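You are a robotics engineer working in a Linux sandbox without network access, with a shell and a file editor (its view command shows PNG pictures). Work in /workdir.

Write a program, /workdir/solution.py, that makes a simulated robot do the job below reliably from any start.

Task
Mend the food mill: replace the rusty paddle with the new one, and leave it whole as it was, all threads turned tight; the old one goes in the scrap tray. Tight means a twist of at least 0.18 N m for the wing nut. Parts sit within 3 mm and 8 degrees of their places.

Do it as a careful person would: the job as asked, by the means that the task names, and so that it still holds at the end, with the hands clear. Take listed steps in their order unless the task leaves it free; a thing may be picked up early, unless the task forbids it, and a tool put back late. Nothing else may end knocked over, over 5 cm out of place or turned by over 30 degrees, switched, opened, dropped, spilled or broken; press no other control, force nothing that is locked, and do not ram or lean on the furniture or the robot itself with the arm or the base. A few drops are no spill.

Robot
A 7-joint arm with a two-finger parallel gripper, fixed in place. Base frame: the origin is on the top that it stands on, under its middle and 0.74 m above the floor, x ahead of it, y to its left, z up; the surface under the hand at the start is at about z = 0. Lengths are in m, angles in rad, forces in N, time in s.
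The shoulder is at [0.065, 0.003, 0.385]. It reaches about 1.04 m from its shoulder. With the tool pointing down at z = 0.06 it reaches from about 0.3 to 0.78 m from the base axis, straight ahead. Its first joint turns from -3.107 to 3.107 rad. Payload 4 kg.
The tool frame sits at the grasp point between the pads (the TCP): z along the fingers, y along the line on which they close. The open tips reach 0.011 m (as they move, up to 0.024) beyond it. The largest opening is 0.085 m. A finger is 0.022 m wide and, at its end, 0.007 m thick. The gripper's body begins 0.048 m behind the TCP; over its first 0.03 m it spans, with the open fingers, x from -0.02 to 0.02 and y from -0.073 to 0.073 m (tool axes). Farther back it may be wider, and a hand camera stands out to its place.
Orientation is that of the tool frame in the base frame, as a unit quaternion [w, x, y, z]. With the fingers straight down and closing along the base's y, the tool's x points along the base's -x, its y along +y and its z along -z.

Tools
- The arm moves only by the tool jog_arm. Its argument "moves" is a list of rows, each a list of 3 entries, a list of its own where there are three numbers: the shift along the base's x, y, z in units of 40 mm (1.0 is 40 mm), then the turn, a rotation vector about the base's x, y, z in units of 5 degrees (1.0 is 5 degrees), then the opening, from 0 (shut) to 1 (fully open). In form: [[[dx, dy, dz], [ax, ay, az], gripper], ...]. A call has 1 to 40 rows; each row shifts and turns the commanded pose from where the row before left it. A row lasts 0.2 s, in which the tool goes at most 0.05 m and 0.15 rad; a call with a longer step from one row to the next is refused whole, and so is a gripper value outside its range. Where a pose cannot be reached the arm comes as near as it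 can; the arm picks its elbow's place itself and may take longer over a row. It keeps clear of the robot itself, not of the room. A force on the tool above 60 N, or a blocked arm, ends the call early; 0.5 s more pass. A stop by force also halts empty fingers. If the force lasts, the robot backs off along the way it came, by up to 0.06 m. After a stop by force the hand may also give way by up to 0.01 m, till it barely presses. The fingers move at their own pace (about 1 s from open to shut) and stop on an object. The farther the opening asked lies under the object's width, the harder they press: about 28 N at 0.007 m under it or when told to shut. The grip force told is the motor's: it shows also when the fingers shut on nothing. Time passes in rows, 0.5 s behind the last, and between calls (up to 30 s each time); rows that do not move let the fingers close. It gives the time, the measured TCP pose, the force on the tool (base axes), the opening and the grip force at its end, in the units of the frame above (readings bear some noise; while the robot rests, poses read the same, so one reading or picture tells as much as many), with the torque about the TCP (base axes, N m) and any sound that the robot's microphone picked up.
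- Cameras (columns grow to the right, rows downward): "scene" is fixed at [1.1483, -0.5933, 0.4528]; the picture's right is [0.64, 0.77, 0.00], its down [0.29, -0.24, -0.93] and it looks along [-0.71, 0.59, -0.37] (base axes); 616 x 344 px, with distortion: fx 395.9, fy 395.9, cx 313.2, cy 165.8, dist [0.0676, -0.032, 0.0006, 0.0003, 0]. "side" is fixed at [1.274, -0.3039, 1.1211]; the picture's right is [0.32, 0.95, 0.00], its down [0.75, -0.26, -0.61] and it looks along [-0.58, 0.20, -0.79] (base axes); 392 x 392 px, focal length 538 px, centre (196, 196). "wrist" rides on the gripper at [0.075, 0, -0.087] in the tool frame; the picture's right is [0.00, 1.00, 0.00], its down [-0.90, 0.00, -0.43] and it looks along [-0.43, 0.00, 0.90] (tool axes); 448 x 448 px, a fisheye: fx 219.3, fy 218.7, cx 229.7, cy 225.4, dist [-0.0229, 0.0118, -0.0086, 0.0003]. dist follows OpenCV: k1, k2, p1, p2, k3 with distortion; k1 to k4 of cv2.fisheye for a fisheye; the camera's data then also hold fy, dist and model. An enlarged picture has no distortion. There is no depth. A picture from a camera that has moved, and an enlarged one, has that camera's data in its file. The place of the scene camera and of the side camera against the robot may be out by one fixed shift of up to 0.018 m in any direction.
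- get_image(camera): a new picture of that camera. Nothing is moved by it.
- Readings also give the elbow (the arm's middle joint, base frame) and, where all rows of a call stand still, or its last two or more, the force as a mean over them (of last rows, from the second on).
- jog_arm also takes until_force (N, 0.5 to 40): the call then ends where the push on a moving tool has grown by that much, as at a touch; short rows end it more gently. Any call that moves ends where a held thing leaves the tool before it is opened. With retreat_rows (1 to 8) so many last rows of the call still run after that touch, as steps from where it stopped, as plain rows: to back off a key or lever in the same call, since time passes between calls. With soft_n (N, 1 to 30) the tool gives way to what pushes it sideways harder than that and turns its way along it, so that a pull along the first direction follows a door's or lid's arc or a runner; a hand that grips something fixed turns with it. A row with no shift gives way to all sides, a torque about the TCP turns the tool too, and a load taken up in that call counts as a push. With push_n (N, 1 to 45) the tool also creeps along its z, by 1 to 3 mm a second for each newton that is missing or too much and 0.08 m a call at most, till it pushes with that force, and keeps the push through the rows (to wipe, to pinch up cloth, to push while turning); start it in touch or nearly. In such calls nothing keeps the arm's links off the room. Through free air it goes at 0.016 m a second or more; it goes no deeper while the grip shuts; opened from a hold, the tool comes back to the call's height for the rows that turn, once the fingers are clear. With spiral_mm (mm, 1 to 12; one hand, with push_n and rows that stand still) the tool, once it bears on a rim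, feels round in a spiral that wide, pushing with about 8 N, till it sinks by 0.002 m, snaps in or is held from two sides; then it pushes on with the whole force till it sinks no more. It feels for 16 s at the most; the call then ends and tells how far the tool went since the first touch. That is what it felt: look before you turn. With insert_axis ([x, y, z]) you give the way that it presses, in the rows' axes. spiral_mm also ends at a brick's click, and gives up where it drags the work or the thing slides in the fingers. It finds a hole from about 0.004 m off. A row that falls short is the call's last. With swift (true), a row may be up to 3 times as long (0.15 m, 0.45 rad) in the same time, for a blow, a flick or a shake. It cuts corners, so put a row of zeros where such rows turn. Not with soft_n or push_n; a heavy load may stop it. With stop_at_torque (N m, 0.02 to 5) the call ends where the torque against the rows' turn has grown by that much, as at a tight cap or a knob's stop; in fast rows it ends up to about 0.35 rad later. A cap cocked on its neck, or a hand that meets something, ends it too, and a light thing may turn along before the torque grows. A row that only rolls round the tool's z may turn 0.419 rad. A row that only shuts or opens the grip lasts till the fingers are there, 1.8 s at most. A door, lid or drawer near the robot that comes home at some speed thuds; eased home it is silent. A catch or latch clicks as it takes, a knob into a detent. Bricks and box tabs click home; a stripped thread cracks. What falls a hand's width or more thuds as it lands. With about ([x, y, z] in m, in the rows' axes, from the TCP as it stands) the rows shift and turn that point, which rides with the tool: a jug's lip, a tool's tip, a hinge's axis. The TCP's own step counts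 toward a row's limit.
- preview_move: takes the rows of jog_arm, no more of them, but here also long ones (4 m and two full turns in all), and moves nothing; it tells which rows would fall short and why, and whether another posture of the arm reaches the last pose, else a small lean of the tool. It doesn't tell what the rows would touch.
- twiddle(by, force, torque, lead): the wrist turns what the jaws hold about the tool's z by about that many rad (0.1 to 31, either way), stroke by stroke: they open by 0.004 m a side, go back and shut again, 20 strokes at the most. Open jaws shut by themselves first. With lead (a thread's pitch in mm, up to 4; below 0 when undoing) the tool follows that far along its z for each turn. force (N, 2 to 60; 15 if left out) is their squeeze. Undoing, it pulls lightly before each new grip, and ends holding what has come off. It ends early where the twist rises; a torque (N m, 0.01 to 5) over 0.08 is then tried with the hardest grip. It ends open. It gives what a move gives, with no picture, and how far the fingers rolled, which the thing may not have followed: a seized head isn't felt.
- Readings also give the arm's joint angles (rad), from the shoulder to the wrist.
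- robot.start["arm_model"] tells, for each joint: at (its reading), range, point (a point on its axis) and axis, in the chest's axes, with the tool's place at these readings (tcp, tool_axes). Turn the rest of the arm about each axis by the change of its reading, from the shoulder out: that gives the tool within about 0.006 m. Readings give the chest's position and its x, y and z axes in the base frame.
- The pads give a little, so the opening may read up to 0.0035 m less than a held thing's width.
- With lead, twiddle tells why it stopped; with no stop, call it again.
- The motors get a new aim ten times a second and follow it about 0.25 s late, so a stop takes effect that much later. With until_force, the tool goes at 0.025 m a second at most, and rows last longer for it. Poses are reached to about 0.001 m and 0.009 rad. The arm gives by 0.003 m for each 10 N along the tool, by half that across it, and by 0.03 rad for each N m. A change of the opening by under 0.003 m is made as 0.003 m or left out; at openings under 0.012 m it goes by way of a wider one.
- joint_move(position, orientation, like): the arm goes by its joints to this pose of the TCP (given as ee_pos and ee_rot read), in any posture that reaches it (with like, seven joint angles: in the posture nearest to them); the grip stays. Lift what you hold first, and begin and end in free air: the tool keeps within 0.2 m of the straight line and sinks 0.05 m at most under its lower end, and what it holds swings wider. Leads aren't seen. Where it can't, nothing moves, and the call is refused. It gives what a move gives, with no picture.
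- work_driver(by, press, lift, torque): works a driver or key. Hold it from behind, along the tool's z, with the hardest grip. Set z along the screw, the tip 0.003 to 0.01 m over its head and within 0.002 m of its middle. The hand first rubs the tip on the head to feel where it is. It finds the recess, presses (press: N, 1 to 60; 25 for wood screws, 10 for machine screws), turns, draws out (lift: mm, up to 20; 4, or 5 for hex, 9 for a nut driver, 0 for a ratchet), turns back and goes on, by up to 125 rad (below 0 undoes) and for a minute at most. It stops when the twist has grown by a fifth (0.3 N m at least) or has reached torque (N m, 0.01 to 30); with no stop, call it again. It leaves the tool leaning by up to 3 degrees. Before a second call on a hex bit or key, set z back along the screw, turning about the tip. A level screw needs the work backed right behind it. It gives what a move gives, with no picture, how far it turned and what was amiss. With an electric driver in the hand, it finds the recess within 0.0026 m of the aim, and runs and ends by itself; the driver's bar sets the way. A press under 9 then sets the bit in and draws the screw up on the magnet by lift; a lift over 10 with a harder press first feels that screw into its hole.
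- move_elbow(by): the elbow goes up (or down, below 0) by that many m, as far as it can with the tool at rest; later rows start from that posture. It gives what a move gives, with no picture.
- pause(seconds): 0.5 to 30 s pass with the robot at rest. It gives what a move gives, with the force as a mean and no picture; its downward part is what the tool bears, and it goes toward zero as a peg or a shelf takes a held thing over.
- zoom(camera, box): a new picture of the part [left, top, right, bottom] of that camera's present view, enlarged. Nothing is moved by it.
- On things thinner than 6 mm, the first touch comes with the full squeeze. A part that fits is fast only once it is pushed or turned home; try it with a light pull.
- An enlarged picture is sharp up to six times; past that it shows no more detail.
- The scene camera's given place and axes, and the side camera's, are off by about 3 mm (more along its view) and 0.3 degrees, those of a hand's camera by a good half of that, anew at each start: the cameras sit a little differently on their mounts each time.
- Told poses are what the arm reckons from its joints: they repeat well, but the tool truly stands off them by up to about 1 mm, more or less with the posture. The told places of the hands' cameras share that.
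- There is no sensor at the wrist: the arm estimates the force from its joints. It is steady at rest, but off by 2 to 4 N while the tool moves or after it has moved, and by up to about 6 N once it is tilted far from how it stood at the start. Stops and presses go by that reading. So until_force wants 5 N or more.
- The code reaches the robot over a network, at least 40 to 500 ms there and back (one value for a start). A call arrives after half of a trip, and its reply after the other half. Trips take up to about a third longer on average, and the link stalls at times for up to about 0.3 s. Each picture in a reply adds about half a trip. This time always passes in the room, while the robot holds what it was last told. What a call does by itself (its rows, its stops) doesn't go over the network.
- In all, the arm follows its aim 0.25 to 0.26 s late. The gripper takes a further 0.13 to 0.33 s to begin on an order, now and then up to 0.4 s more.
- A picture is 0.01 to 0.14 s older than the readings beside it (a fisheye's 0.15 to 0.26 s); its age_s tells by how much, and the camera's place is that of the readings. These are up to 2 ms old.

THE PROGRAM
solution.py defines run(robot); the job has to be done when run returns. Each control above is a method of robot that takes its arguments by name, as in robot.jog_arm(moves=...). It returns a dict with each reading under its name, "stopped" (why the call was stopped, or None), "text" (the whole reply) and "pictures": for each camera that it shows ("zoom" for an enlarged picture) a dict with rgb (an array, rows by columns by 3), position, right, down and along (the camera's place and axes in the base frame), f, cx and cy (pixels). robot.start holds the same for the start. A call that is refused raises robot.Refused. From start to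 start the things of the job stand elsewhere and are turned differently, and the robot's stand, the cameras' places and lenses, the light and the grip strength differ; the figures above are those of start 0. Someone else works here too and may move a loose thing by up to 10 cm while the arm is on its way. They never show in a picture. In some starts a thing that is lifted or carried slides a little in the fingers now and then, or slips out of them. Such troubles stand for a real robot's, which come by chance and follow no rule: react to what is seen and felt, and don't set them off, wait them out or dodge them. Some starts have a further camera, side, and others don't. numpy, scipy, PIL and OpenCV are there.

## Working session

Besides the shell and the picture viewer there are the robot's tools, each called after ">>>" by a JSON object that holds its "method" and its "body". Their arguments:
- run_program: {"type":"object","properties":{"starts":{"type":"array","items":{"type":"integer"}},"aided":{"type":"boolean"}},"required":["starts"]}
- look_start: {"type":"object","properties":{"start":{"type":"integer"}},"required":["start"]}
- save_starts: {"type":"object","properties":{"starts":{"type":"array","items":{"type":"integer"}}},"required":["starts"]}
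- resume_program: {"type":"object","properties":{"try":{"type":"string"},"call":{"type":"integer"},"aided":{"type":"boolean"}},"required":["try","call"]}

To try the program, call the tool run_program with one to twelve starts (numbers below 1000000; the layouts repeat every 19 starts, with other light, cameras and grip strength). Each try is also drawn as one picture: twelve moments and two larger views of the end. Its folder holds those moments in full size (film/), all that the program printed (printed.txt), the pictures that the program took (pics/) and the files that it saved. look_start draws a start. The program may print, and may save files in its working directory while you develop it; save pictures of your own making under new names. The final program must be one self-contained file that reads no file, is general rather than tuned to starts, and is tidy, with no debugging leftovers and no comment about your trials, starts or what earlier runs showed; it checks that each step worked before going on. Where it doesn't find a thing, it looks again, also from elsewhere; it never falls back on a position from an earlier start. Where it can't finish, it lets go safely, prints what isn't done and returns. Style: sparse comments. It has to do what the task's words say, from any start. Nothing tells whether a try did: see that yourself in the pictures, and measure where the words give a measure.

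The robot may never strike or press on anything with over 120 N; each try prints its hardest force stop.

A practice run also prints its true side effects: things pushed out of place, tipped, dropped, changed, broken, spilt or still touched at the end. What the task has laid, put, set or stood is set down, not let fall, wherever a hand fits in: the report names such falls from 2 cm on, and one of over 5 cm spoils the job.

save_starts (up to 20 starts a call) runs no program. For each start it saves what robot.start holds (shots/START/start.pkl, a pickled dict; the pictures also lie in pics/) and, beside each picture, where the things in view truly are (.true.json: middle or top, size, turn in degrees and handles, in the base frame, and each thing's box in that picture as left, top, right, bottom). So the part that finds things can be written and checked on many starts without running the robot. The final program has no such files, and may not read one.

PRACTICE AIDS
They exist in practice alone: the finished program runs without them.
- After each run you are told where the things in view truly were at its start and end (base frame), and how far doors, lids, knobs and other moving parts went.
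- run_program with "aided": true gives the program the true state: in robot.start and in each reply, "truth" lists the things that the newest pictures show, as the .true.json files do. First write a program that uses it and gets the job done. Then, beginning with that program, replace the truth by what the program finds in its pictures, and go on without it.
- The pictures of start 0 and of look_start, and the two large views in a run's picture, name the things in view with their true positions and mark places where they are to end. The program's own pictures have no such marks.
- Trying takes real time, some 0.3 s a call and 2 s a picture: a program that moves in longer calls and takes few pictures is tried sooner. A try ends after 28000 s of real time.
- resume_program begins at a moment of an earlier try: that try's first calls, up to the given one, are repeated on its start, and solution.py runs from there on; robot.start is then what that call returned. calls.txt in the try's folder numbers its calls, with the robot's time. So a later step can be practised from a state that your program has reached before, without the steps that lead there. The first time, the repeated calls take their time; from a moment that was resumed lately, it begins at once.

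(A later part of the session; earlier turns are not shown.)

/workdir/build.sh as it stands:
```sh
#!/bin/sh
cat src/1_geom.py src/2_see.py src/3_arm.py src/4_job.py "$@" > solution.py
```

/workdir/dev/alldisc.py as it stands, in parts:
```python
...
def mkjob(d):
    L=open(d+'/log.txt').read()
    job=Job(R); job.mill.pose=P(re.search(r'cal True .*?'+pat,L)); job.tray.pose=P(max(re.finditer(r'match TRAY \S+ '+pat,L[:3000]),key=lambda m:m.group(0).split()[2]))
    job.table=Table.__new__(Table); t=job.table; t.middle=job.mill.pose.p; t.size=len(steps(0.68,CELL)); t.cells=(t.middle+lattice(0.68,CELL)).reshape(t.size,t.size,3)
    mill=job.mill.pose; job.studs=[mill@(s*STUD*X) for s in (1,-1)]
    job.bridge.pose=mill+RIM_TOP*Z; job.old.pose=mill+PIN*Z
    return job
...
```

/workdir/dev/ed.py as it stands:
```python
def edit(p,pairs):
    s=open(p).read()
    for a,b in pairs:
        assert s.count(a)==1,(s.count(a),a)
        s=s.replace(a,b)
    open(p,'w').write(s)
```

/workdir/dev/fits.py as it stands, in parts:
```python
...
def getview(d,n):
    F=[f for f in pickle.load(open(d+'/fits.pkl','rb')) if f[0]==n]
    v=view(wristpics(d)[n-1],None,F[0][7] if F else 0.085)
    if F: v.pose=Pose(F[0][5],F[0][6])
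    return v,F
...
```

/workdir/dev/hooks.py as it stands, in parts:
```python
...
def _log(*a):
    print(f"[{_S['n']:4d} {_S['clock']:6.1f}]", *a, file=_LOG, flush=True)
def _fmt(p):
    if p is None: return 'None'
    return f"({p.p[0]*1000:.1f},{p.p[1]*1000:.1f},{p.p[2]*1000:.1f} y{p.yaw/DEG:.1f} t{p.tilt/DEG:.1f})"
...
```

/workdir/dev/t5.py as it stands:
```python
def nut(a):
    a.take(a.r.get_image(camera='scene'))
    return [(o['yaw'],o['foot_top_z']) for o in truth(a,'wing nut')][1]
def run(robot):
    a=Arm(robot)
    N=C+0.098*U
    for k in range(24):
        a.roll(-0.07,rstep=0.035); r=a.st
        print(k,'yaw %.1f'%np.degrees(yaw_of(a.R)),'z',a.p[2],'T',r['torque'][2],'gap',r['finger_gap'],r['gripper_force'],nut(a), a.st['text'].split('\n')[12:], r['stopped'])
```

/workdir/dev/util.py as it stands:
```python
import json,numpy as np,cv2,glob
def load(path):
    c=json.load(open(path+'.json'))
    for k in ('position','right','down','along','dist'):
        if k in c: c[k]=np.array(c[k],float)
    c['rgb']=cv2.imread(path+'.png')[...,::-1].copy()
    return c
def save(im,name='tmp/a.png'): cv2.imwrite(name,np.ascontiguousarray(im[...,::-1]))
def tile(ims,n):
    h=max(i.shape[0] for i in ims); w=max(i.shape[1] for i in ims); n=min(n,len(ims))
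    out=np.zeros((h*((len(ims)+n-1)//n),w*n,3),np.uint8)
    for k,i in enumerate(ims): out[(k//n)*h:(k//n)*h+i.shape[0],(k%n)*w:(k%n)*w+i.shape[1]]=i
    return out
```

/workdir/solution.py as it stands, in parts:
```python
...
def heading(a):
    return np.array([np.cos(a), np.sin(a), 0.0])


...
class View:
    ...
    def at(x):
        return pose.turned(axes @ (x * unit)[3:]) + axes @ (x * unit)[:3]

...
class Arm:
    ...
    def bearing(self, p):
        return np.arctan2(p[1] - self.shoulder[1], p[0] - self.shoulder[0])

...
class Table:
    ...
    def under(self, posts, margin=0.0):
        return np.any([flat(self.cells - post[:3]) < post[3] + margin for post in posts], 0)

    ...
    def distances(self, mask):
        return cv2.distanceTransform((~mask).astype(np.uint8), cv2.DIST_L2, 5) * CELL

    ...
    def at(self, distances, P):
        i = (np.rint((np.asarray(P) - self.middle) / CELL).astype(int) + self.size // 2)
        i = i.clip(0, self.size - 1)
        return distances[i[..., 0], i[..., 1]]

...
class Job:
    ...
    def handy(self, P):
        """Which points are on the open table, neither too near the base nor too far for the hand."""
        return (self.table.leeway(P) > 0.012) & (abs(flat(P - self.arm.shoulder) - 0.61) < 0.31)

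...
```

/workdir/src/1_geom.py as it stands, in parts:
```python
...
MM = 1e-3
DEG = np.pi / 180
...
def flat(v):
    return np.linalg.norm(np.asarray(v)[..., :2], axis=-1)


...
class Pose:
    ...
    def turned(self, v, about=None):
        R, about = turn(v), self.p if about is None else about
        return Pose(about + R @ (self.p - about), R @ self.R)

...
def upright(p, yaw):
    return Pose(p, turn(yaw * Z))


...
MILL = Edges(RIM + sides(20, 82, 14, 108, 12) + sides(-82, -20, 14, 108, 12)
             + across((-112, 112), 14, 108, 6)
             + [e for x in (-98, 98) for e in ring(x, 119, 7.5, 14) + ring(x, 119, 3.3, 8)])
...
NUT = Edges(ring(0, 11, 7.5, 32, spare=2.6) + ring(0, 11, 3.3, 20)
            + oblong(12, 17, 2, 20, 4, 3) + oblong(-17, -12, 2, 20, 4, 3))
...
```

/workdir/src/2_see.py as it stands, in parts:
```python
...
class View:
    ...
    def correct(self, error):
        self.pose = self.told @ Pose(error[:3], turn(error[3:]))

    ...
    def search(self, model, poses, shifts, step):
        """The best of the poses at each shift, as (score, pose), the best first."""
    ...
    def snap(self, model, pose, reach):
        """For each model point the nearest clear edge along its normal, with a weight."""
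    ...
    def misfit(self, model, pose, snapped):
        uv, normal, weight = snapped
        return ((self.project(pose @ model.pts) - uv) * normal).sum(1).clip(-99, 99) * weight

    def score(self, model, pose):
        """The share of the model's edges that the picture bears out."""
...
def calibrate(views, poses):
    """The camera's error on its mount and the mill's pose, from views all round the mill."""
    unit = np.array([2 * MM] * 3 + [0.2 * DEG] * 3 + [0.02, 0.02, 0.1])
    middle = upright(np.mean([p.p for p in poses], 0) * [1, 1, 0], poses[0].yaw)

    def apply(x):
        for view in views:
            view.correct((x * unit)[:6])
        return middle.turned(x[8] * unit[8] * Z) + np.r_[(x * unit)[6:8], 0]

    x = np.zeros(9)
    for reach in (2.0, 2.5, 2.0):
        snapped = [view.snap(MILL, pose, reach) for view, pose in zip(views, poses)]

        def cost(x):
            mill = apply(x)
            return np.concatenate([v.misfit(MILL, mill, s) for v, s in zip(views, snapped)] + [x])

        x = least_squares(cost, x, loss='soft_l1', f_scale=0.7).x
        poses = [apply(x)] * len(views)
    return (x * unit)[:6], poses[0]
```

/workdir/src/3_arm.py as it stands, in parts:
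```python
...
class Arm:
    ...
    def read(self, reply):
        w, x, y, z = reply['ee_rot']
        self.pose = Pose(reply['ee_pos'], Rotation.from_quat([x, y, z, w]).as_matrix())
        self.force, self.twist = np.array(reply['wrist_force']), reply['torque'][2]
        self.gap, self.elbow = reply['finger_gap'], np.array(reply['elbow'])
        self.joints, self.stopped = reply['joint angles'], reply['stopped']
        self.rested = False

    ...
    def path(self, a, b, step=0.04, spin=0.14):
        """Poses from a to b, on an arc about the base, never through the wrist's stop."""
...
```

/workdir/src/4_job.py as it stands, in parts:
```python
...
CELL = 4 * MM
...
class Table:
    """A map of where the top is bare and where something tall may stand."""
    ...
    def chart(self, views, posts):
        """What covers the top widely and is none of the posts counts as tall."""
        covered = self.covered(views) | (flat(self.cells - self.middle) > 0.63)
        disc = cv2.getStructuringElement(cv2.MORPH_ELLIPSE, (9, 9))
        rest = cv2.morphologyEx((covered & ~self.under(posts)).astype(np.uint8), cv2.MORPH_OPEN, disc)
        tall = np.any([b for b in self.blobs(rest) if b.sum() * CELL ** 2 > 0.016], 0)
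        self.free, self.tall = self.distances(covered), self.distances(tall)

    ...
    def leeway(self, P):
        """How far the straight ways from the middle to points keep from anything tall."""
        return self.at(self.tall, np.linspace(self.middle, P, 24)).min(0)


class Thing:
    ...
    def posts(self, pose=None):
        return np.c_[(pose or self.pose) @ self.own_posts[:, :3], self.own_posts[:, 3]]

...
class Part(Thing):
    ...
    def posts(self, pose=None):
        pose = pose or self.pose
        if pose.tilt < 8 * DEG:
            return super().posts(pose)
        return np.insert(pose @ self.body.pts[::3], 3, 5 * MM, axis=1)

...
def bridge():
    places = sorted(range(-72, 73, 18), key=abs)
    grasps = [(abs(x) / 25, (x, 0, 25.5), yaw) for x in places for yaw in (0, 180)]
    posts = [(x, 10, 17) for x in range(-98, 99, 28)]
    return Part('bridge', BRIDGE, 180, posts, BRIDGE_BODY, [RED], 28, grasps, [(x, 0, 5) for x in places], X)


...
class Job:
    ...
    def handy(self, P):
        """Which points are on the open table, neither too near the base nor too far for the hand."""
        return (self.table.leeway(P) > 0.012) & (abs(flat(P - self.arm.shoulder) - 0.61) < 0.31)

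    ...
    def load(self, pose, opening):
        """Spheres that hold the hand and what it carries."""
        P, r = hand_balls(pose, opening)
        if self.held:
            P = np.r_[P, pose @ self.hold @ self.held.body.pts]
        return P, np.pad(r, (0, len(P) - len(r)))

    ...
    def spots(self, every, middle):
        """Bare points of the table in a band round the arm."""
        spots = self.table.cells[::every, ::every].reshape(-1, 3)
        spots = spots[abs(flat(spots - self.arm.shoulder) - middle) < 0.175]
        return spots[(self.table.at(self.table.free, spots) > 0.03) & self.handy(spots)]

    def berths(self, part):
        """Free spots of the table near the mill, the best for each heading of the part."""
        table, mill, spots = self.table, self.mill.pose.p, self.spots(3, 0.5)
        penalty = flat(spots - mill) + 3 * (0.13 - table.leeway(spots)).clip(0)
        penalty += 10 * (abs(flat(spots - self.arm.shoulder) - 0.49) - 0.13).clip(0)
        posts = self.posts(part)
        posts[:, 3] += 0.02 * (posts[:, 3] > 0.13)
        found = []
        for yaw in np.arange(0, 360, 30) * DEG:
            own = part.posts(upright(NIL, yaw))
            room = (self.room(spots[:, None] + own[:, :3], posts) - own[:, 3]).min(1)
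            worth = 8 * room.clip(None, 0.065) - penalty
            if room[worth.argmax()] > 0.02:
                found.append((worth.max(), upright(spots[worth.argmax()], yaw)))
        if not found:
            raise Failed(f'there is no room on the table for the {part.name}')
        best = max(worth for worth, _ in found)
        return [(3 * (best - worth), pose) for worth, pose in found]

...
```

```bash
cd /workdir && grep -n "cal \|study" -A1 runs/027_start36/log.txt | cut -c1-170 | head -30; grep -n "bring bridge" -A16 runs/027_start36/log.txt | cut -c1-170 | head -24; sed -n 433,470p runs/027_start36/log.txt | cut -c1-170; ls runs/027_start36
```

```text
5:[  11   21.5]   cal True [-0.33 -0.14  2.74 -0.09 -0.08  0.74] (539.0,-242.8,0.0 y134.0 t0.0)
6-[  18   33.6]   match TRAY 0.94 (720.5,-433.6,-0.0 y-45.8 t0.2) pic 6
--
9:[  18   33.6] > study first wing nut
10-[  20   38.4]   match NUT 0.95 (468.6,-173.5,108.1 y134.0 t0.2) pic 9
11:[  20   38.4] > study second wing nut
12-[  22   41.8]   match NUT 0.93 (607.2,-312.7,108.3 y134.1 t0.4) pic 10
13:[  22   41.8] > study crank
14-[  24   44.6]   match CRANK 0.77 (538.1,-243.8,112.0 y74.1 t5.3) pic 11
--
629:[ 707 1214.3] > study shaft
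630-[ 709 1217.8]   match SHAFT 0.87 (537.2,-242.1,43.9 y73.9 t0.2) pic 134
222:[ 268  469.5] > bring bridge
223-[ 268  469.5] > take bridge
224-[ 268  469.5]   plan ('(0.0,0.0,25.5 y180.0 t180.0)', 57)
225-[ 270  474.0]   match BRIDGE 0.72 (538.3,-241.9,98.1 y133.9 t0.3) pic 58
226-[ 271  475.9]   settled [-0.67  0.41 -0.66] [-0.15 -0.06  0.45] at (538.3,-241.9,147.6 y-46.1 t180.0) roll -19
227-[ 272  477.7]     jog_arm {'until_force': 9} n 6 [ 537.5 -241.8  123.7] F [ 1.8 -0.6  0.7] T 0.01 gap 57.7 |  | 
228-[ 273  478.9]   settled [-0.57  0.01  0.44] [-0.26 -0.02  0.45] at (538.3,-241.9,123.6 y-46.1 t180.0) roll -19
229-[ 274  478.9]   match BRIDGE 0.63 (538.1,-241.6,98.0 y133.9 t1.1) pic 59
230-[ 275  481.0]   grip 0 gap 27.9 F [ 2.1 -0.8  0.8] T 0.0 j [-0.42  0.86  0.09  1.52 -0.09  0.76 -0.25]
231-[ 275  481.0] > lift 
232-[ 277  483.7]   match BRIDGE 0.70 (538.2,-241.8,133.8 y133.7 t0.5) pic 60
233-[ 277  483.7]   match BRIDGE 0.69 (538.2,-241.8,133.8 y133.7 t0.5) pic 60
234-[ 277  483.7]   hold [-0.01 -0.62 25.8 ] axis [-0.3  0.1] yaw -179.3 gap 27.9
235-[ 277  483.7] > set_down bridge
236-[ 279  488.8]   vacant (447.0,169.2,0.0 y180.0 t0.0) pic 61
237-[ 280  490.5] > seat 
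238-[ 281  490.5]   match BRIDGE 0.73 (446.7,168.3,30.3 y-179.7 t0.2) pic 62
--
297:[ 332  575.3] > bring bridge
298-[ 332  575.3] > take bridge
299-[ 332  575.3]   plan ('(0.0,0.0,25.5 y180.0 t180.0)', 57)
300-[ 334  581.4]   match BRIDGE 0.86 (447.1,169.1,-0.1 y-179.9 t0.4) pic 78
301-[ 335  583.3]   settled [-0.85  0.18 -0.48] [ 0.11  0.   -0.14] at (447.1,169.1,49.4 y0.1 t180.0) roll -23
302-[ 336  585.2]     jog_arm {'until_force': 9} n 6 [446.4 169.4  24.7] F [ 1.  -0.9  0.9] T 0.13 gap 57.3 |  | 
[ 487  792.0]   home True -1.6 [-1.  -0.2  5.2]
[ 487  792.0] > release 
[ 488  794.5]   grip 57 gap 56.7 F [ 0.7 -1.1  0.1] T -0.01 j [-0.05  0.85  0.6   1.77 -0.76  0.56  0.3 ]
[ 490  797.1]   match BRIDGE 0.69 (538.7,-242.1,98.3 y134.5 t1.6) pic 100
[ 490  797.1] > bring first wing nut
[ 490  797.1] > take first wing nut
[ 490  797.1]   plan ('(0.0,0.0,25.5 y180.0 t180.0)', 46)
[ 492  801.4]   match NUT 0.88 (518.5,-24.8,0.1 y152.6 t0.3) pic 101
[ 493  803.4]   settled [-0.85 -0.2   1.3 ] [ 0.19  0.31 -0.  ] at (518.5,-24.8,49.6 y-27.4 t180.0) roll -24
[ 494  805.2]     jog_arm {'until_force': 9} n 6 [517.9 -24.8  27.3] F [-0.1 -0.8 -0.4] T 0.1 gap 45.6 |  | 
[ 498  808.8]   settled [-0.05 -0.5   0.1 ] [-0.31  0.19 -0.  ] at (518.5,-24.8,25.6 y-27.4 t180.0) roll -24
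[ 500  809.6]   match NUT 0.80 (518.4,-24.5,0.1 y152.5 t0.3) pic 102
[ 501  811.6]   grip 0 gap 17.0 F [-1.   0.3  1.4] T -0.04 j [ 0.22  0.99  0.42  1.82 -0.78  0.5   0.25]
[ 501  811.6] > lift 
[ 503  814.2]   match NUT 0.65 (518.2,-25.0,36.4 y152.6 t0.3) pic 103
[ 503  814.2]   match NUT 0.65 (518.2,-25.0,36.4 y152.6 t0.2) pic 103
[ 503  814.2]   hold [-0.26 -0.08 25.38] axis [-0.3  0.2] yaw -179.9 gap 17.0
[ 503  814.2] > screw first wing nut
[ 504  821.0] > seat 
[ 505  821.0]   match NUT 0.72 (468.7,-175.4,131.6 y-63.0 t0.7) pic 104
[ 505  821.0]   match NUT 0.72 (468.6,-175.3,131.7 y-63.0 t0.6) pic 104
[ 505  821.0]   hold [-0.23 -0.06 25.35] axis [-0.3  0.1] yaw -180.0 gap 17.0
[ 507  823.6]   settled [ 0.39  0.06 -0.15] [-0.04  0.01  0.04] at (468.4,-173.2,144.3 y117.0 t179.7) roll 140
[ 508  824.9]     jog_arm {'until_force': 6} n 6 [ 469.  -172.3  141.1] F [ 2.  -0.4  1.6] T 0.02 gap 16.1 | stopped in row 4: the force on the tool changed by as much as
[ 511  834.8]   pull False 142.4 15.2
[ 511  834.8] > regrip first wing nut
[ 512  836.9]   grip 46 gap 45.9 F [-0.6 -2.1 -0.7] T 0.03 j [ 0.27  0.97  1.14  1.9  -1.08  1.04 -1.65]
[ 516  842.7]   settled [0.24 0.51 0.9 ] [ 0.13 -0.22  0.29] at (468.6,-173.5,136.5 y7.2 t180.0) roll 30
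[ 518  843.5]   match NUT 0.82 (468.9,-172.6,113.4 y164.7 t0.6) pic 105
[ 519  845.8]   grip 0 gap 16.4 F [0.  0.3 1. ] T 0.11 j [-0.53  0.71 -0.19  1.86  0.21  0.6   0.34]
[ 520  848.6]     jog_arm {'stop_at_torque': 0.55} n 11 [ 469.3 -172.1  137.1] F [0.6 1.9 1.1] T 0.13 gap 16.4 |  | 
[ 520  848.6] > regrip first wing nut
[ 521  850.2]   grip 46 gap 46.5 F [ 0.2 -0.5  1.1] T 0.02 j [-0.14  0.71  0.39  1.87 -0.43  0.63 -1.17]
[ 524  856.5]   settled [ 0.54 -0.09  0.14] [0. 0. 0.] at (468.6,-173.5,135.4 y67.6 t180.0) roll 91
[ 525  856.5]   match NUT 0.84 (468.9,-173.2,113.0 y-135.3 t0.6) pic 106
[ 526  858.5]   grip 0 gap 16.4 F [-0.6  0.3  1.6] T -0.04 j [-0.59  0.72 -0.28  1.85  0.32  0.61  1.29]
[ 527  862.4]     jog_arm {'stop_at_torque': 0.55} n 16 [ 469.5 -171.1  134.6] F [ 2.   4.  -0.6] T 0.08 gap 16.4 |  | 
[ 527  862.4] > regrip first wing nut
calls.txt
film
film.png
fits.pkl
log.txt
pics
printed.txt
solution.py
```

```bash
cd /workdir && cat > tmp/yawstat.py <<'E'
import re,glob,numpy as np
for d in sorted(glob.glob('runs/02[047]_start*')):
    L=open(d+'/log.txt').read().split('\n')
    cal=[l for l in L if ' cal True' in l]
    if not cal: continue
    m=re.search(r'\[([-\d. ]+)\] \(([-\d.]+),([-\d.]+),[-\d.]+ y([-\d.]+)',cal[0].split('cal True')[1])
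    e=np.array(m.group(1).split(),float); my=float(m.group(4)); mp=np.array([float(m.group(2)),float(m.group(3))])
    N=[]
    for i,l in enumerate(L):
        if '> study' in l and 'nut' in l:
            for k in L[i+1:i+6]:
                mm=re.search(r'match NUT ([\d.]+) \(([-\d.]+),([-\d.]+)',k)
                if mm and float(mm.group(1))>.44: N.append([float(mm.group(2)),float(mm.group(3))]); break
    N=np.array(N[:2]); a=N[0]-N[1]
    sy=np.degrees(np.arctan2(a[1],a[0]))
    hs=[]; tries=0; infit=False
    for l in L:
        if '> fit bridge' in l: infit=True
        if infit and '> release' in l: infit=False
        if infit and ' hold ' in l:
            hs.append((float(re.search(r'yaw ([-\d.]+)',l).group(1))+90)%180-90); tries+=1
            hy=l.split('hold')[1].split(']')[0].strip(' [').split()[1]
    print(d[5:], 'rot',e[3:], 'stud-mill %.2f'%((sy-my+90)%180-90), 'len %.1f'%np.linalg.norm(a), 'mid',np.round(N.mean(0)-mp,1), 'holdyaw', np.round(hs[:1],1), 'y',hy,'tries',tries)
E
python tmp/yawstat.py
```

```text
020_start0 rot [0.04 0.1  0.02] stud-mill 0.00 len 196.2 mid [ 0.1 -0.2] holdyaw [0.] y -0.07 tries 1
020_start1 rot [-0.02  0.31  0.1 ] stud-mill 0.08 len 195.9 mid [-0.2  0.1] holdyaw [0.] y -0.88 tries 1
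020_start11 rot [ 0.03 -0.44  0.11] stud-mill 0.36 len 196.2 mid [-0.7  0.2] holdyaw [0.1] y 0.65 tries 1
020_start12 rot [-0.    0.1   0.04] stud-mill 0.23 len 196.2 mid [ 0.  -0.4] holdyaw [0.] y -0.1 tries 1
020_start13 rot [-0.15  0.12  0.05] stud-mill 0.10 len 195.9 mid [ 0.1 -0.1] holdyaw [0.] y -0.3 tries 1
020_start16 rot [-0.05 -0.03 -0.02] stud-mill -0.16 len 195.6 mid [0. 0.] holdyaw [0.] y -0.36 tries 1
020_start17 rot [-0.13  0.09  0.08] stud-mill 0.02 len 196.2 mid [0. 0.] holdyaw [-0.1] y -0.59 tries 1
020_start18 rot [0.11 0.07 0.15] stud-mill 0.00 len 195.9 mid [ 0.1 -0.1] holdyaw [0.] y -0.49 tries 1
020_start2 rot [-0.13  0.18  0.06] stud-mill 0.04 len 195.9 mid [ 0.2 -0.2] holdyaw [0.1] y -0.52 tries 1
020_start4 rot [-0.01 -0.07 -0.04] stud-mill -0.06 len 195.9 mid [ 0.5 -0.1] holdyaw [] y -0.52 tries 0
020_start6 rot [-0.11  0.25  0.1 ] stud-mill -0.14 len 196.0 mid [0.2 0.2] holdyaw [0.] y -0.32 tries 1
020_start7 rot [ 0.13 -0.1  -0.04] stud-mill -0.02 len 195.8 mid [-0.2 -0. ] holdyaw [0.] y 0.01 tries 1
024_start19 rot [ 0.11 -0.01 -0.04] stud-mill -0.40 len 195.9 mid [0.2 0.2] holdyaw [-0.3] y -0.42 tries 1
024_start20 rot [-0.06 -0.06 -0.03] stud-mill 0.00 len 195.7 mid [-0.3 -0.5] holdyaw [0.] y 0.14 tries 1
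024_start21 rot [-0.1  -0.02  0.02] stud-mill 0.18 len 196.0 mid [-0.3 -0.2] holdyaw [0.2] y -0.47 tries 1
024_start22 rot [-0.02 -0.11  0.02] stud-mill -0.02 len 196.0 mid [-0.2 -0.1] holdyaw [0.] y -0.08 tries 1
024_start23 rot [0.32 0.19 0.09] stud-mill -0.10 len 196.2 mid [-0.2 -0.1] holdyaw [-0.1] y -0.53 tries 1
024_start24 rot [ 0.24 -0.11 -0.22] stud-mill -0.44 len 196.2 mid [0. 0.] holdyaw [-0.1] y 0.11 tries 1
024_start25 rot [ 0.14  0.   -0.05] stud-mill -0.02 len 195.9 mid [-0.2 -0.2] holdyaw [] y 0.11 tries 0
024_start26 rot [-0.3  -0.07 -0.05] stud-mill -0.02 len 195.7 mid [ 0.1 -0.2] holdyaw [-0.1] y -0.38 tries 1
024_start27 rot [-0.04  0.02 -0.  ] stud-mill 0.00 len 196.0 mid [-0.2  0. ] holdyaw [0.] y 0.31 tries 1
024_start28 rot [-0.41  0.04  0.03] stud-mill 0.04 len 196.2 mid [-0.2 -0.2] holdyaw [0.1] y 0.12 tries 1
024_start29 rot [-0.19 -0.05 -0.01] stud-mill 0.04 len 196.1 mid [ 0.1 -0.2] holdyaw [0.] y -0.52 tries 1
024_start30 rot [-0.21 -0.17 -0.04] stud-mill 0.07 len 196.0 mid [-0.2  0. ] holdyaw [0.2] y 0.19 tries 1
027_start31 rot [-0.08  0.03  0.01] stud-mill 0.14 len 195.8 mid [-0.2 -0.4] holdyaw [0.] y -0.39 tries 1
027_start32 rot [ 0.15 -0.07 -0.05] stud-mill -0.01 len 195.8 mid [0.4 0.1] holdyaw [-0.1] y 0.07 tries 1
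027_start33 rot [ 0.14 -0.01  0.03] stud-mill 0.04 len 196.5 mid [-0.2  0.2] holdyaw [0.] y -0.48 tries 1
027_start34 rot [-0.01  0.08  0.01] stud-mill 0.02 len 195.9 mid [-0.2 -0.1] holdyaw [-0.1] y 0.18 tries 1
027_start35 rot [0.03 0.11 0.04] stud-mill 0.07 len 196.1 mid [-0.1 -0.1] holdyaw [0.2] y 0.04 tries 1
027_start36 rot [-0.09 -0.08  0.74] stud-mill 0.88 len 196.4 mid [-1.1 -0.3] holdyaw [0.7] y -0.39 tries 14
027_start37 rot [-0.2   0.03  0.  ] stud-mill -0.06 len 195.9 mid [-0.1 -0.2] holdyaw [0.] y 0.39 tries 1
027_start38 rot [ 0.08 -0.03  0.01] stud-mill 0.18 len 195.9 mid [-0.4 -0.4] holdyaw [0.2] y -0.05 tries 1
027_start44 rot [ 0.02 -0.08 -0.03] stud-mill -0.10 len 195.9 mid [-0.1  0.2] holdyaw [0.] y 0.03 tries 1
027_start48 rot [-0.    0.06  0.02] stud-mill 0.18 len 195.9 mid [ 0.4 -0.2] holdyaw [] y 0.03 tries 0
027_start49 rot [ 0.05 -0.06 -0.05] stud-mill -0.10 len 195.9 mid [-0.2 -0. ] holdyaw [-0.1] y 0.42 tries 1
027_start51 rot [ 0.3   0.03 -0.02] stud-mill 0.04 len 196.2 mid [ 0.3 -0.2] holdyaw [0.] y -0.04 tries 1
```

```bash
cd /workdir && head -6 runs/027_start36/log.txt | cut -c1-150; cat dev/fits.py; python dev/fits.py runs/027_start36 2 3 4 5
```

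```text
[   5    7.9]   match MILL 0.82 (540.7,-243.3,2.1 y134.8 t0.1) pic 2
[   7   12.5]   match MILL 0.84 (537.6,-243.4,2.3 y134.9 t0.1) pic 3
[   9   16.9]   match MILL 0.77 (540.3,-243.7,2.4 y134.7 t0.2) pic 4
[  11   21.5]   match MILL 0.83 (539.5,-241.4,2.9 y134.7 t0.1) pic 5
[  11   21.5]   cal True [-0.33 -0.14  2.74 -0.09 -0.08  0.74] (539.0,-242.8,0.0 y134.0 t0.0)
[  18   33.6]   match TRAY 0.94 (720.5,-433.6,-0.0 y-45.8 t0.2) pic 6
# usage: fits.py RUNDIR pic pic ...   -> tmp/a.png with the fitted models drawn
import sys; sys.path.insert(0,'/workdir/dev')
from off import *
def pics(d): return [f for f in sorted(glob.glob(d+'/pics/*.png'),key=lambda f:int(f.split('/')[-1].split('_')[0])) if not f.split('/')[-1].startswith('000')]
def getview(d,n):
    F=[f for f in pickle.load(open(d+'/fits.pkl','rb')) if f[0]==n]
    v=view(wristpics(d)[n-1],None,F[0][7] if F else 0.085)
    if F: v.pose=Pose(F[0][5],F[0][6])
    return v,F
def wristpics(d): return [f for f in pics(d) if 'wrist' in f or 'zoom' in f]
if __name__=='__main__':
    d=sys.argv[1]; ims=[]
    for a in sys.argv[2:]:
        n=int(a.rstrip('r')); v,F=getview(d,n)
        im=draw(v,[] if a.endswith('r') else [(globals()[f[1]],Pose(f[3],f[4])) for f in F[-1:] if f[1]],448/v.rgb.shape[1])
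        cv2.putText(im,a+(' %.2f'%F[-1][2] if F else ''),(4,14),0,.5,(255,0,255)); ims.append(im)
    save(tile(ims,3))
```

View /workdir/tmp/a.png

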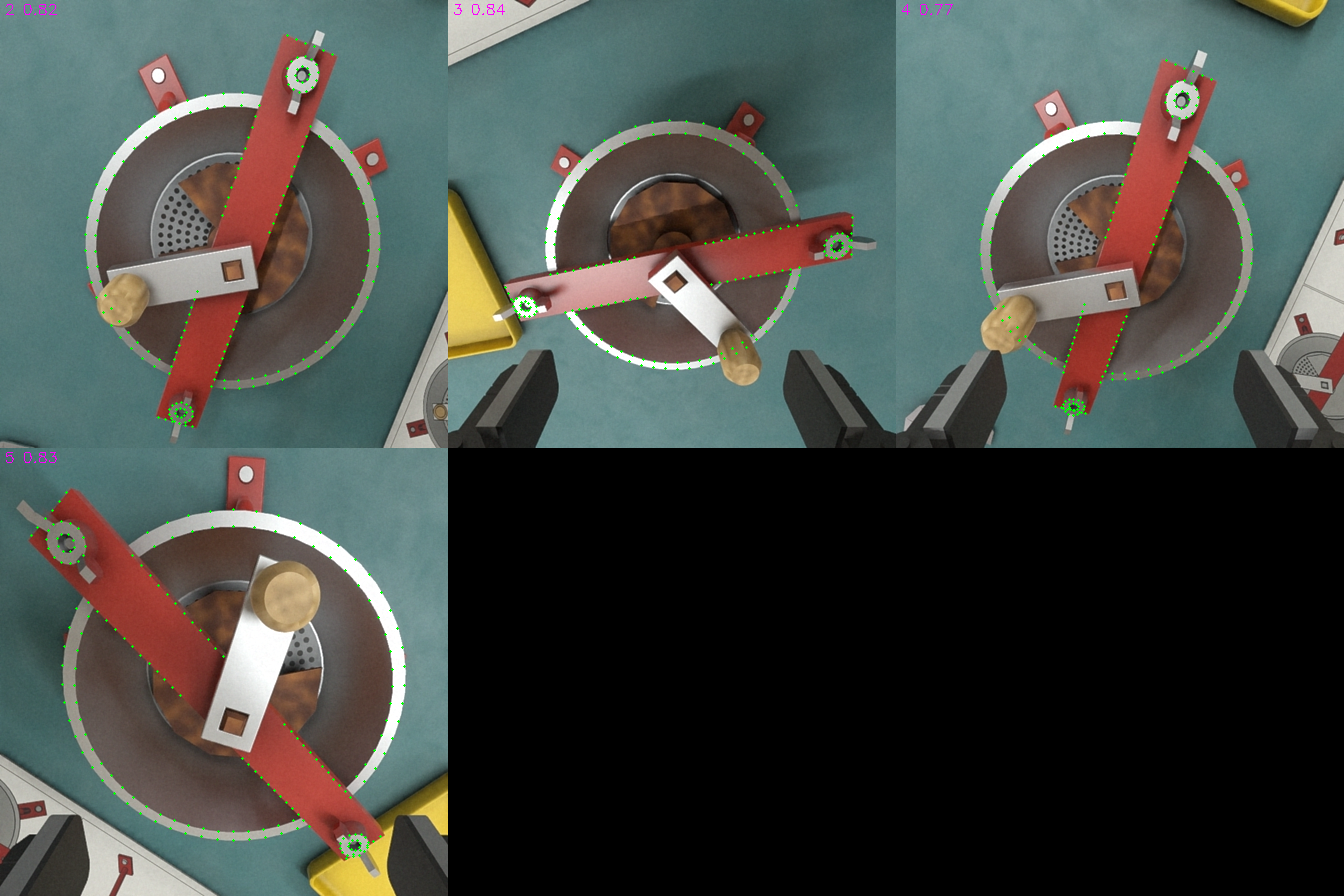

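```bash
cd /workdir && cat dev/off.py | head -40; cat > tmp/recal.py <<'E'
import sys; sys.path.insert(0,'/workdir/dev')
from fits import *
import off,re
def cal(views, poses, u):
    unit = np.array([2 * MM] * 3 + [0.2 * DEG] * 2 + [u*DEG] + [0.02, 0.02, 0.1])
    middle = upright(np.mean([p.p for p in poses], 0) * [1, 1, 0], poses[0].yaw)
    def apply(x):
        for view in views:
            view.correct((x * unit)[:6])
        return middle.turned(x[8] * unit[8] * Z) + np.r_[(x * unit)[6:8], 0]
    x = np.zeros(9)
    for v in views: v.correct(np.zeros(6))
    for reach in (2.0, 2.5, 2.0):
        snapped = [view.snap(MILL, pose, reach) for view, pose in zip(views, poses)]
        def cost(x):
            mill = apply(x)
            return np.concatenate([v.misfit(MILL, mill, s) for v, s in zip(views, snapped)] + [x])
        r = least_squares(cost, x, loss='soft_l1', f_scale=0.7); x=r.x
        poses = [apply(x)] * len(views)
    return (x * unit)[:6], poses[0], r.cost, [round(v.score(MILL,poses[0]),2) for v in views]
for d in sys.argv[1:]:
    F=[f for f in pickle.load(open(d+'/fits.pkl','rb')) if f[1]=='MILL'][-4:]
    vs=[getview(d,f[0])[0] for f in F]; ps=[Pose(f[3],f[4]) for f in F]
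    for u in (0.2,0.03):
        e,m,c,s=cal(vs,ps,u)
        print(d[5:],u,np.round(e/np.repeat([MM,DEG],3),2),np.round(m.p[:2]*1000,1),round(m.yaw/DEG,2),round(c),s)
E
python tmp/recal.py runs/027_start36 runs/024_start19 runs/024_start24 runs/020_start11 runs/027_start31 runs/020_start1
```

```text
import sys,glob,pickle,re,json
sys.path.insert(0,'/workdir/dev')
from util import *
src=''.join(open(f'/workdir/src/{n}.py').read() for n in ('1_geom','2_see','3_arm'))
import os
if os.path.exists('/workdir/src/4_job.py'): src+=open('/workdir/src/4_job.py').read()
exec(compile(src,'sol','exec'))
_st=pickle.load(open('/workdir/shots/0/start.pkl','rb'))
_w,_x,_y,_z=_st['ee_rot']
MOUNT=Pose(_st['ee_pos'],Rotation.from_quat([_x,_y,_z,_w]).as_matrix()).inv()@camera_pose(_st['pictures']['wrist'])
def view(path,err=None,gap=0.085):
    return View(load(path.replace('.png','')),MOUNT,np.zeros(6) if err is None else err,gap)
def draw(v,items,scale=1):
    im=cv2.resize(v.rgb.astype(np.uint8),None,fx=scale,fy=scale,interpolation=cv2.INTER_CUBIC)
    for m,p in items:
        P=p@m.pts
        for (u,w),s in zip(v.project(P),v.sees(P)):
            cv2.circle(im,(int((u+.5)*scale-.5),int((w+.5)*scale-.5)),1,(0,255,0) if s else (255,0,255),-1)
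    return im
def survey(s):
    d=glob.glob(f'/workdir/runs/01[45]_start{s}')[0]
    t=open(d+'/printed.txt').read()
    m=re.search(r'cal \[(.*?)\] \[(.*?)\] (\S+)',t)
    err=np.array(m.group(1).split(),float)*np.repeat([MM,DEG],3)
    mill=upright(np.array(m.group(2).split(),float)*MM,float(m.group(3))*DEG)
    return d,err,mill
027_start36 0.2 [-0.33 -0.14  2.74 -0.09 -0.08  0.74] [ 539.  -242.8] 134.03 72 [np.float64(0.8), np.float64(0.81), np.float64(0.76), np.float64(0.75)]
027_start36 0.03 [-1.4  -0.27  2.72 -0.13  0.29  0.01] [ 539.  -242.8] 134.84 73 [np.float64(0.8), np.float64(0.81), np.float64(0.75), np.float64(0.74)]
024_start19 0.2 [ 0.65  1.75 -1.39  0.11 -0.01 -0.04] [537.6 -98.3] 135.29 59 [np.float64(0.84), np.float64(0.85), np.float64(0.74), np.float64(0.84)]
024_start19 0.03 [ 0.68  1.75 -1.39  0.11 -0.02 -0.  ] [537.6 -98.3] 135.25 57 [np.float64(0.84), np.float64(0.85), np.float64(0.74), np.float64(0.83)]
024_start24 0.2 [ 2.18  0.16  0.01  0.24 -0.11 -0.22] [ 572.4 -134.2] 135.38 76 [np.float64(0.8), np.float64(0.81), np.float64(0.68), np.float64(0.77)]
024_start24 0.03 [ 2.55  0.19  0.01  0.24 -0.23 -0.  ] [ 572.4 -134.2] 135.13 77 [np.float64(0.79), np.float64(0.81), np.float64(0.68), np.float64(0.77)]
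020_start11 0.2 [ 1.95  0.75  0.81  0.03 -0.44  0.11] [ 210.6 -449.2] 89.86 58 [np.float64(0.8), np.float64(0.83), np.float64(0.73), np.float64(0.82)]
020_start11 0.03 [ 1.82  0.76  0.8   0.03 -0.39  0.  ] [ 210.6 -449.2] 89.98 58 [np.float64(0.8), np.float64(0.83), np.float64(0.73), np.float64(0.82)]
027_start31 0.2 [ 0.05 -1.06 -0.59 -0.08  0.03  0.01] [599.9 259.9] -0.18 81 [np.float64(0.78), np.float64(0.79), np.float64(0.68), np.float64(0.74)]
027_start31 0.03 [ 0.04 -1.06 -0.58 -0.08  0.03  0.  ] [599.9 259.9] -0.17 82 [np.float64(0.78), np.float64(0.79), np.float64(0.68), np.float64(0.74)]
020_start1 0.2 [-0.18 -0.87 -1.71 -0.02  0.31  0.1 ] [ 573.2 -204.8] 134.9 69 [np.float64(0.81), np.float64(0.82), np.float64(0.72), np.float64(0.75)]
020_start1 0.03 [-0.34 -0.85 -1.71 -0.01  0.36  0.  ] [ 573.2 -204.8] 135.01 68 [np.float64(0.81), np.float64(0.82), np.float64(0.72), np.float64(0.75)]
```

```bash
cd /workdir && cat tmp/t5.py; grep -l "(-1[01][0-9]\.[0-9],1[78][0-9]" runs/02[2-7]*/log.txt
```

```text
import sys; sys.path.insert(0,'/workdir/dev')
from alldisc import *
ims=[]
for d in sys.argv[1:]:
    job=mkjob(d); L=open(d+'/log.txt').read()
    n=int(re.search(r'match TRAY .* pic (\d+)',L).group(1))
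    first=max(int(x) for x in re.findall(r'match MILL .* pic (\d+)',L))+1
    views=[getview(d,k)[0] for k in range(first,first+3)]
    job.table=Table(job.mill.pose.p,views); job.bridge.pose=job.old.pose=None
    job.table.chart(views,job.posts()); t=job.table
    im=np.zeros((t.size,t.size,3),np.uint8); im[t.free>0]=(0,110,110); im[t.tall==0]=(150,0,0)
    s=job.spots(1,0.62); i=np.rint((s-t.middle)/CELL).astype(int)+t.size//2; im[i[:,0],i[:,1]]=(0,220,0)
    ims.append(im[::-1,::-1].copy())
save(tile(ims,4))
runs/026_start10/log.txt
```

```bash
cd /workdir && cat dev/alldisc.py | head -30; cat > tmp/t6.py <<'E'
import sys; sys.path.insert(0,'/workdir/dev')
from alldisc import *
ims=[]
for d in sys.argv[1:]:
    job=mkjob(d); L=open(d+'/log.txt').read()
    first=max(int(x) for x in re.findall(r'match MILL .* pic (\d+)',L))+1
    views=[getview(d,k)[0] for k in range(first,first+3)]
    job.table=Table(job.mill.pose.p,views); job.bridge.pose=job.old.pose=None
    job.table.chart(views,job.posts()); t=job.table
    im=np.zeros((t.size,t.size,3),np.uint8); im[t.free>0]=(0,110,110); im[t.tall==0]=(150,0,0)
    lee=t.leeway(t.cells.reshape(-1,3)).reshape(t.size,t.size)>0.012
    im[lee&(t.free>0)]=(0,160,160)
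    s=job.spots(1,0.5); i=np.rint((s-t.middle)/CELL).astype(int)+t.size//2; im[i[:,0],i[:,1]]=(0,220,0)
    r=flat(t.cells-job.arm.shoulder)
    for k in (0.2,0.3,0.4): im[abs(r-k)<0.002]=255
    im[flat(t.cells-[-.11,.18,0])<0.01]=(255,0,255)
    im=im[::-1,::-1].copy(); cv2.putText(im,d[5:],(4,14),0,.45,(255,255,0))
    ims.append(im)
save(tile(ims,4))
E
python tmp/t6.py runs/026_start10 runs/027_start48 runs/027_start31 runs/027_start32 runs/027_start33 runs/027_start34 runs/027_start35 runs/027_start36 runs/027_start37 runs/027_start38 runs/027_start44 runs/027_start49
```

```text
# usage: alldisc.py OUT RUNGLOB...  -> redo every discover call with old score >= 0.24; saves results
import sys,time,os; sys.path.insert(0,'/workdir/dev')
os.environ['OMP_NUM_THREADS']=os.environ['OPENBLAS_NUM_THREADS']='1'
from fits import *
cv2.setNumThreads(1)
from multiprocessing import Pool
pat=r'\((\S+),(\S+),(\S+) y(\S+)'
def P(m): return upright(np.array([float(m.group(i)) for i in (1,2,3)])*MM*[1,1,0],float(m.group(4))*DEG)
class R: start=pickle.load(open('/workdir/shots/0/start.pkl','rb'))
def mkjob(d):
    L=open(d+'/log.txt').read()
    job=Job(R); job.mill.pose=P(re.search(r'cal True .*?'+pat,L)); job.tray.pose=P(max(re.finditer(r'match TRAY \S+ '+pat,L[:3000]),key=lambda m:m.group(0).split()[2]))
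    job.table=Table.__new__(Table); t=job.table; t.middle=job.mill.pose.p; t.size=len(steps(0.68,CELL)); t.cells=(t.middle+lattice(0.68,CELL)).reshape(t.size,t.size,3)
    mill=job.mill.pose; job.studs=[mill@(s*STUD*X) for s in (1,-1)]
    job.bridge.pose=mill+RIM_TOP*Z; job.old.pose=mill+PIN*Z
    return job
def one(m):
    d,name,old,oldp,tint,near_,ns=m; job=mkjob(d)
    part={'CRANK_BODY':job.crank,'NUT_BODY':job.nuts[0],'BRIDGE_BODY':job.bridge,'PADDLE_BODY':job.new}[name]
    views=[getview(d,n)[0] for n in ns]; t0=time.process_time()
    r=discover(views,part.body,tint,near_,0.05,[job.relief,job.ground(part)],np.random.default_rng(0))
    s,p=r[0]
    return dict(d=d,name=name,old=old,oldp=oldp,tint=tint,near=near_,ns=ns,scores=[f[0] for f in r],p=p.p,R=p.R,t=time.process_time()-t0,mill=job.mill.pose.p)
def calls(d,least=0.24):
    seen=[]
    for m in re.finditer(r'discover (\w+) \[(\S+).*? \((\S+),(\S+),(\S+) y.*tint \[(.*?)\] near \[(.*?)\] pics \[(.*)\]',open(d+'/log.txt').read()):
        p=np.array([float(m.group(i)) for i in (3,4,5)])*MM
        if float(m.group(2))>=least and sum(np.linalg.norm(p-q)<0.008 for q in seen)<2:
            seen.append(p)
            yield d,m.group(1),float(m.group(2)),p,np.array(m.group(6).split(),float),np.array(m.group(7).split(),float)*MM,[int(x) for x in m.group(8).split(',')]
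```

View /workdir/tmp/a.png

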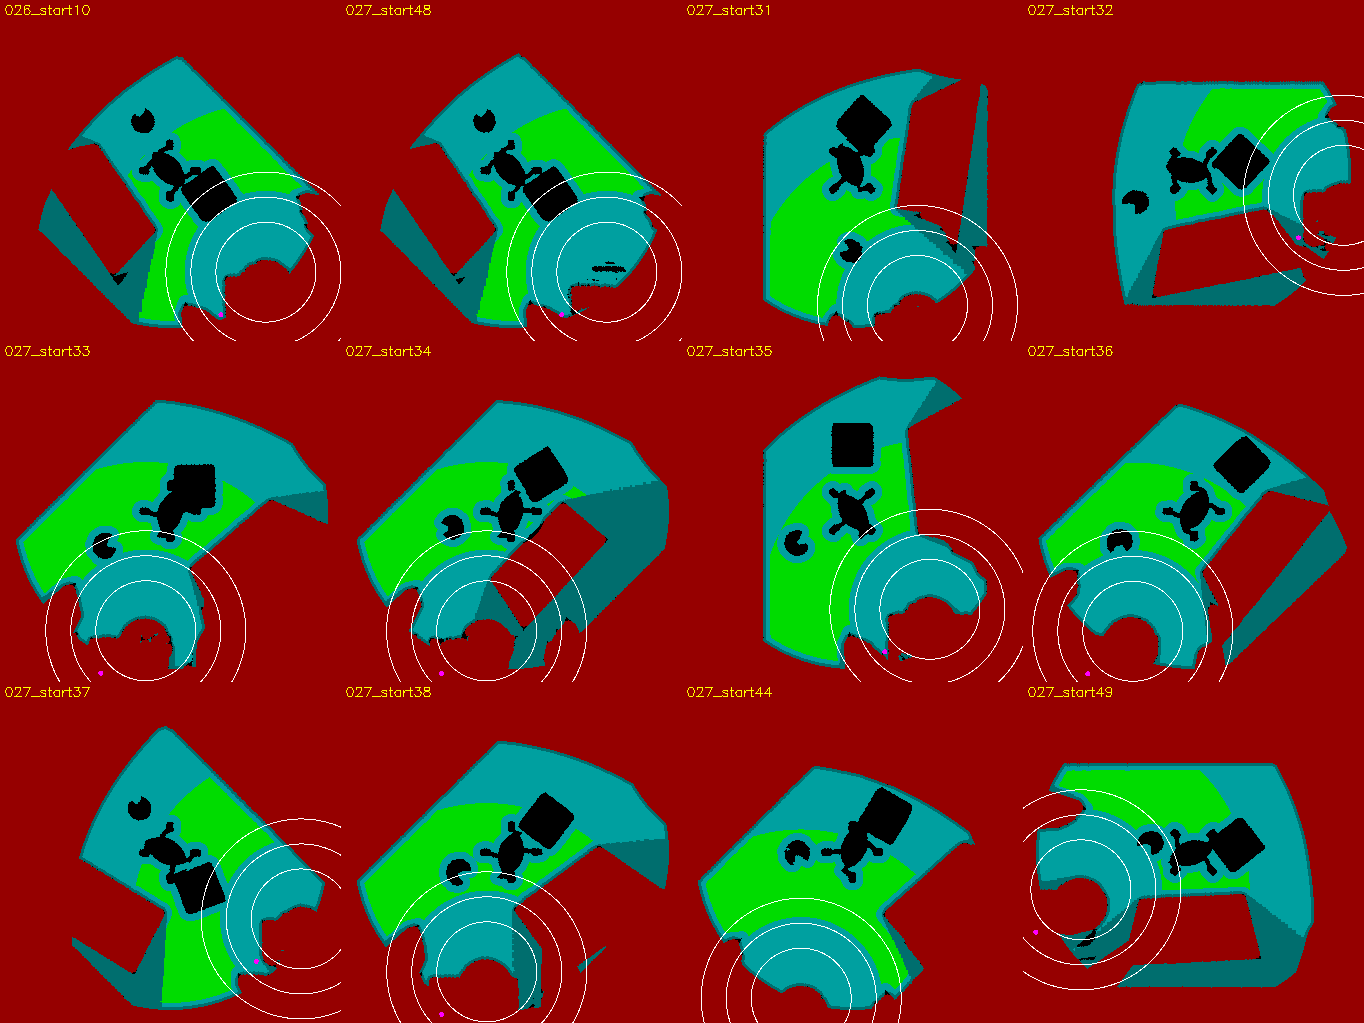

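```bash
cd /workdir && python - <<'E'
import sys; sys.path.insert(0,'dev')
from ed import edit
edit('src/2_see.py',[('''    """The camera's error on its mount and the mill's pose, from views all round the mill."""
    unit = np.array([2 * MM] * 3 + [0.2 * DEG] * 3 + [0.02, 0.02, 0.1])''','''    """The camera's error on its mount and the mill's pose, from views all round the mill.
    A roll of the camera can't be told from a turn of the mill, so it is kept small."""
    unit = np.array([2 * MM] * 3 + [0.2 * DEG] * 2 + [0.03 * DEG, 0.02, 0.02, 0.1])''')])
edit('src/4_job.py',[('''        return (self.table.leeway(P) > 0.012) & (abs(flat(P - self.arm.shoulder) - 0.61) < 0.31)''',
'''        out = P - self.arm.shoulder
        return (self.table.leeway(P) > 0.012) & (flat(out + 0.11 * X) > 0.29) & (flat(out) < 0.92)'''),
('''10 * (abs(flat(spots - self.arm.shoulder) - 0.49) - 0.13).clip(0)''','''10 * (abs(flat(spots - self.arm.shoulder) - 0.5) - 0.12).clip(0)''')])
E
grep -n "UNFOLD\|> pinch\|> stand_up\|> hunt\|discover\|! \|stopped: \|match TRAY" runs/027_start37/log.txt | cut -c1-200 | head -60
```

```text
6:[  18   32.2]   match TRAY 0.79 (181.4,408.7,0.0 y20.9 t0.1) pic 6
7:[  18   32.2]   match TRAY 0.76 (185.4,410.0,0.0 y21.0 t0.1) pic 7
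8:[  18   32.2]   match TRAY 0.58 (189.2,405.1,0.1 y21.7 t0.2) pic 8
15:[  24   43.5] > hunt new paddle
16:[  30   53.6]   discover PADDLE_BODY [0.68 0.68 0.67 0.67] (502.4,641.1,0.4 y47.4 t0.1) tint [ 0.02  0.01 -0.03] near [495. 642.   0.] pics [12, 13, 14]
259:[ 295  527.0]   match TRAY 0.69 (186.8,408.1,0.4 y21.0 t0.1) pic 68
260:[ 297  529.2]   match TRAY 0.93 (186.9,408.0,0.4 y21.0 t0.1) pic 69
270:[ 304  540.2]   match TRAY 0.90 (186.5,408.0,0.4 y21.0 t0.1) pic 72
276:[ 308  549.2] > hunt new paddle
277:[ 316  560.2]   discover PADDLE_BODY [0.63 0.63 0.63 0.63] (441.1,695.6,0.5 y47.6 t0.3) tint [ 0.05  0.01 -0.07] near [434. 694.   0.] pics [76, 77, 78]
432:[ 471  872.3] ! screw Lost it slipped out of the fingers
433:[ 472  873.5] > hunt second wing nut
434:[ 480  888.2]   discover NUT_BODY [0.63 0.63 0.62 0.62] (238.6,467.3,13.5 y-27.9 t97.4) tint [ 0.05  0.01 -0.06] near [245. 454.   0.] pics [110, 111, 112]
437:[ 480  888.2] > pinch second wing nut
438:[ 481  902.1] > UNFOLD [ 1.17  0.78 -0.34  2.24  2.02  0.52  0.59]
442:[ 487  927.4] > hunt second wing nut
443:[ 487  927.4] > UNFOLD [ 1.17  0.77 -0.34  2.24  2.03  0.51  0.59]
445:[ 497  950.3]   discover NUT_BODY [0.62 0.62 0.62 0.62] (240.7,469.8,12.8 y-28.0 t97.4) tint [ 0.05  0.01 -0.06] near [234. 459.   0.] pics [114, 115, 116]
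447:[ 497  950.3] > pinch second wing nut
450:[ 501  969.2] > hunt second wing nut
451:[ 509  980.4]   discover NUT_BODY [0.62 0.61 0.6  0.56] (241.7,469.6,12.8 y-28.2 t96.6) tint [ 0.05  0.01 -0.06] near [236. 461.   0.] pics [118, 119, 120]
453:[ 509  980.4] > pinch second wing nut
454:[ 510  994.8] > UNFOLD [ 1.14  0.78 -0.37  2.22  1.99  0.53  0.65]
461:[ 520 1027.8] > stand_up second wing nut
466:[ 527 1054.8] > hunt second wing nut
467:[ 535 1066.1]   discover NUT_BODY [0.59 0.59 0.59 0.59] (551.0,453.9,-0.1 y143.7 t0.1) tint [ 0.05  0.01 -0.06] near [551. 456.   0.] pics [122, 123, 124]
595:[ 678 1356.7]   match TRAY 0.91 (196.7,406.5,0.3 y24.1 t0.1) pic 149
```

```bash
cd /workdir && cat > dev/near.py <<'E'

_spots, _berths, _sd = Job.spots, Job.berths, Job.set_down
_DONE = set()
def _nb(self, part):
    if part.name in _DONE or part in (self.old, self.new): return _berths(self, part)
    def sp(every, middle):
        s = self.table.cells[::every, ::every].reshape(-1, 3)
        s = s[abs(flat(s - self.arm.shoulder) - 0.265) < 0.01]
        s = s[s[:, 0] > 0.1]
        return s[(self.table.at(self.table.free, s) > 0.03) & self.handy(s)]
    self.spots = sp
    try: return _berths(self, part)
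    except (Failed, ValueError):
        del self.spots; _DONE.add(part.name)
        return _berths(self, part)
    finally: self.__dict__.pop('spots', None)
Job.berths = _nb
def _nsd(self, part, goals):
    r = _sd(self, part, goals)
    if part.name not in _DONE and part not in (self.old, self.new):
        _DONE.add(part.name)
        _log('> SHIFT', part.name, _fmt(part.pose), round(flat(part.pose.p - self.arm.shoulder) * 1000))
        self.table.free = np.minimum(self.table.free, self.table.distances(self.table.under(part.posts())))
        part.pose = part.pose + 0.095 * heading(self.arm.bearing(part.pose.p))
    return r
Job.set_down = _nsd
E
./build.sh dev/hooks.py dev/near.py && python -c "import ast;ast.parse(open('solution.py').read())"
```

```text
(no output)
```

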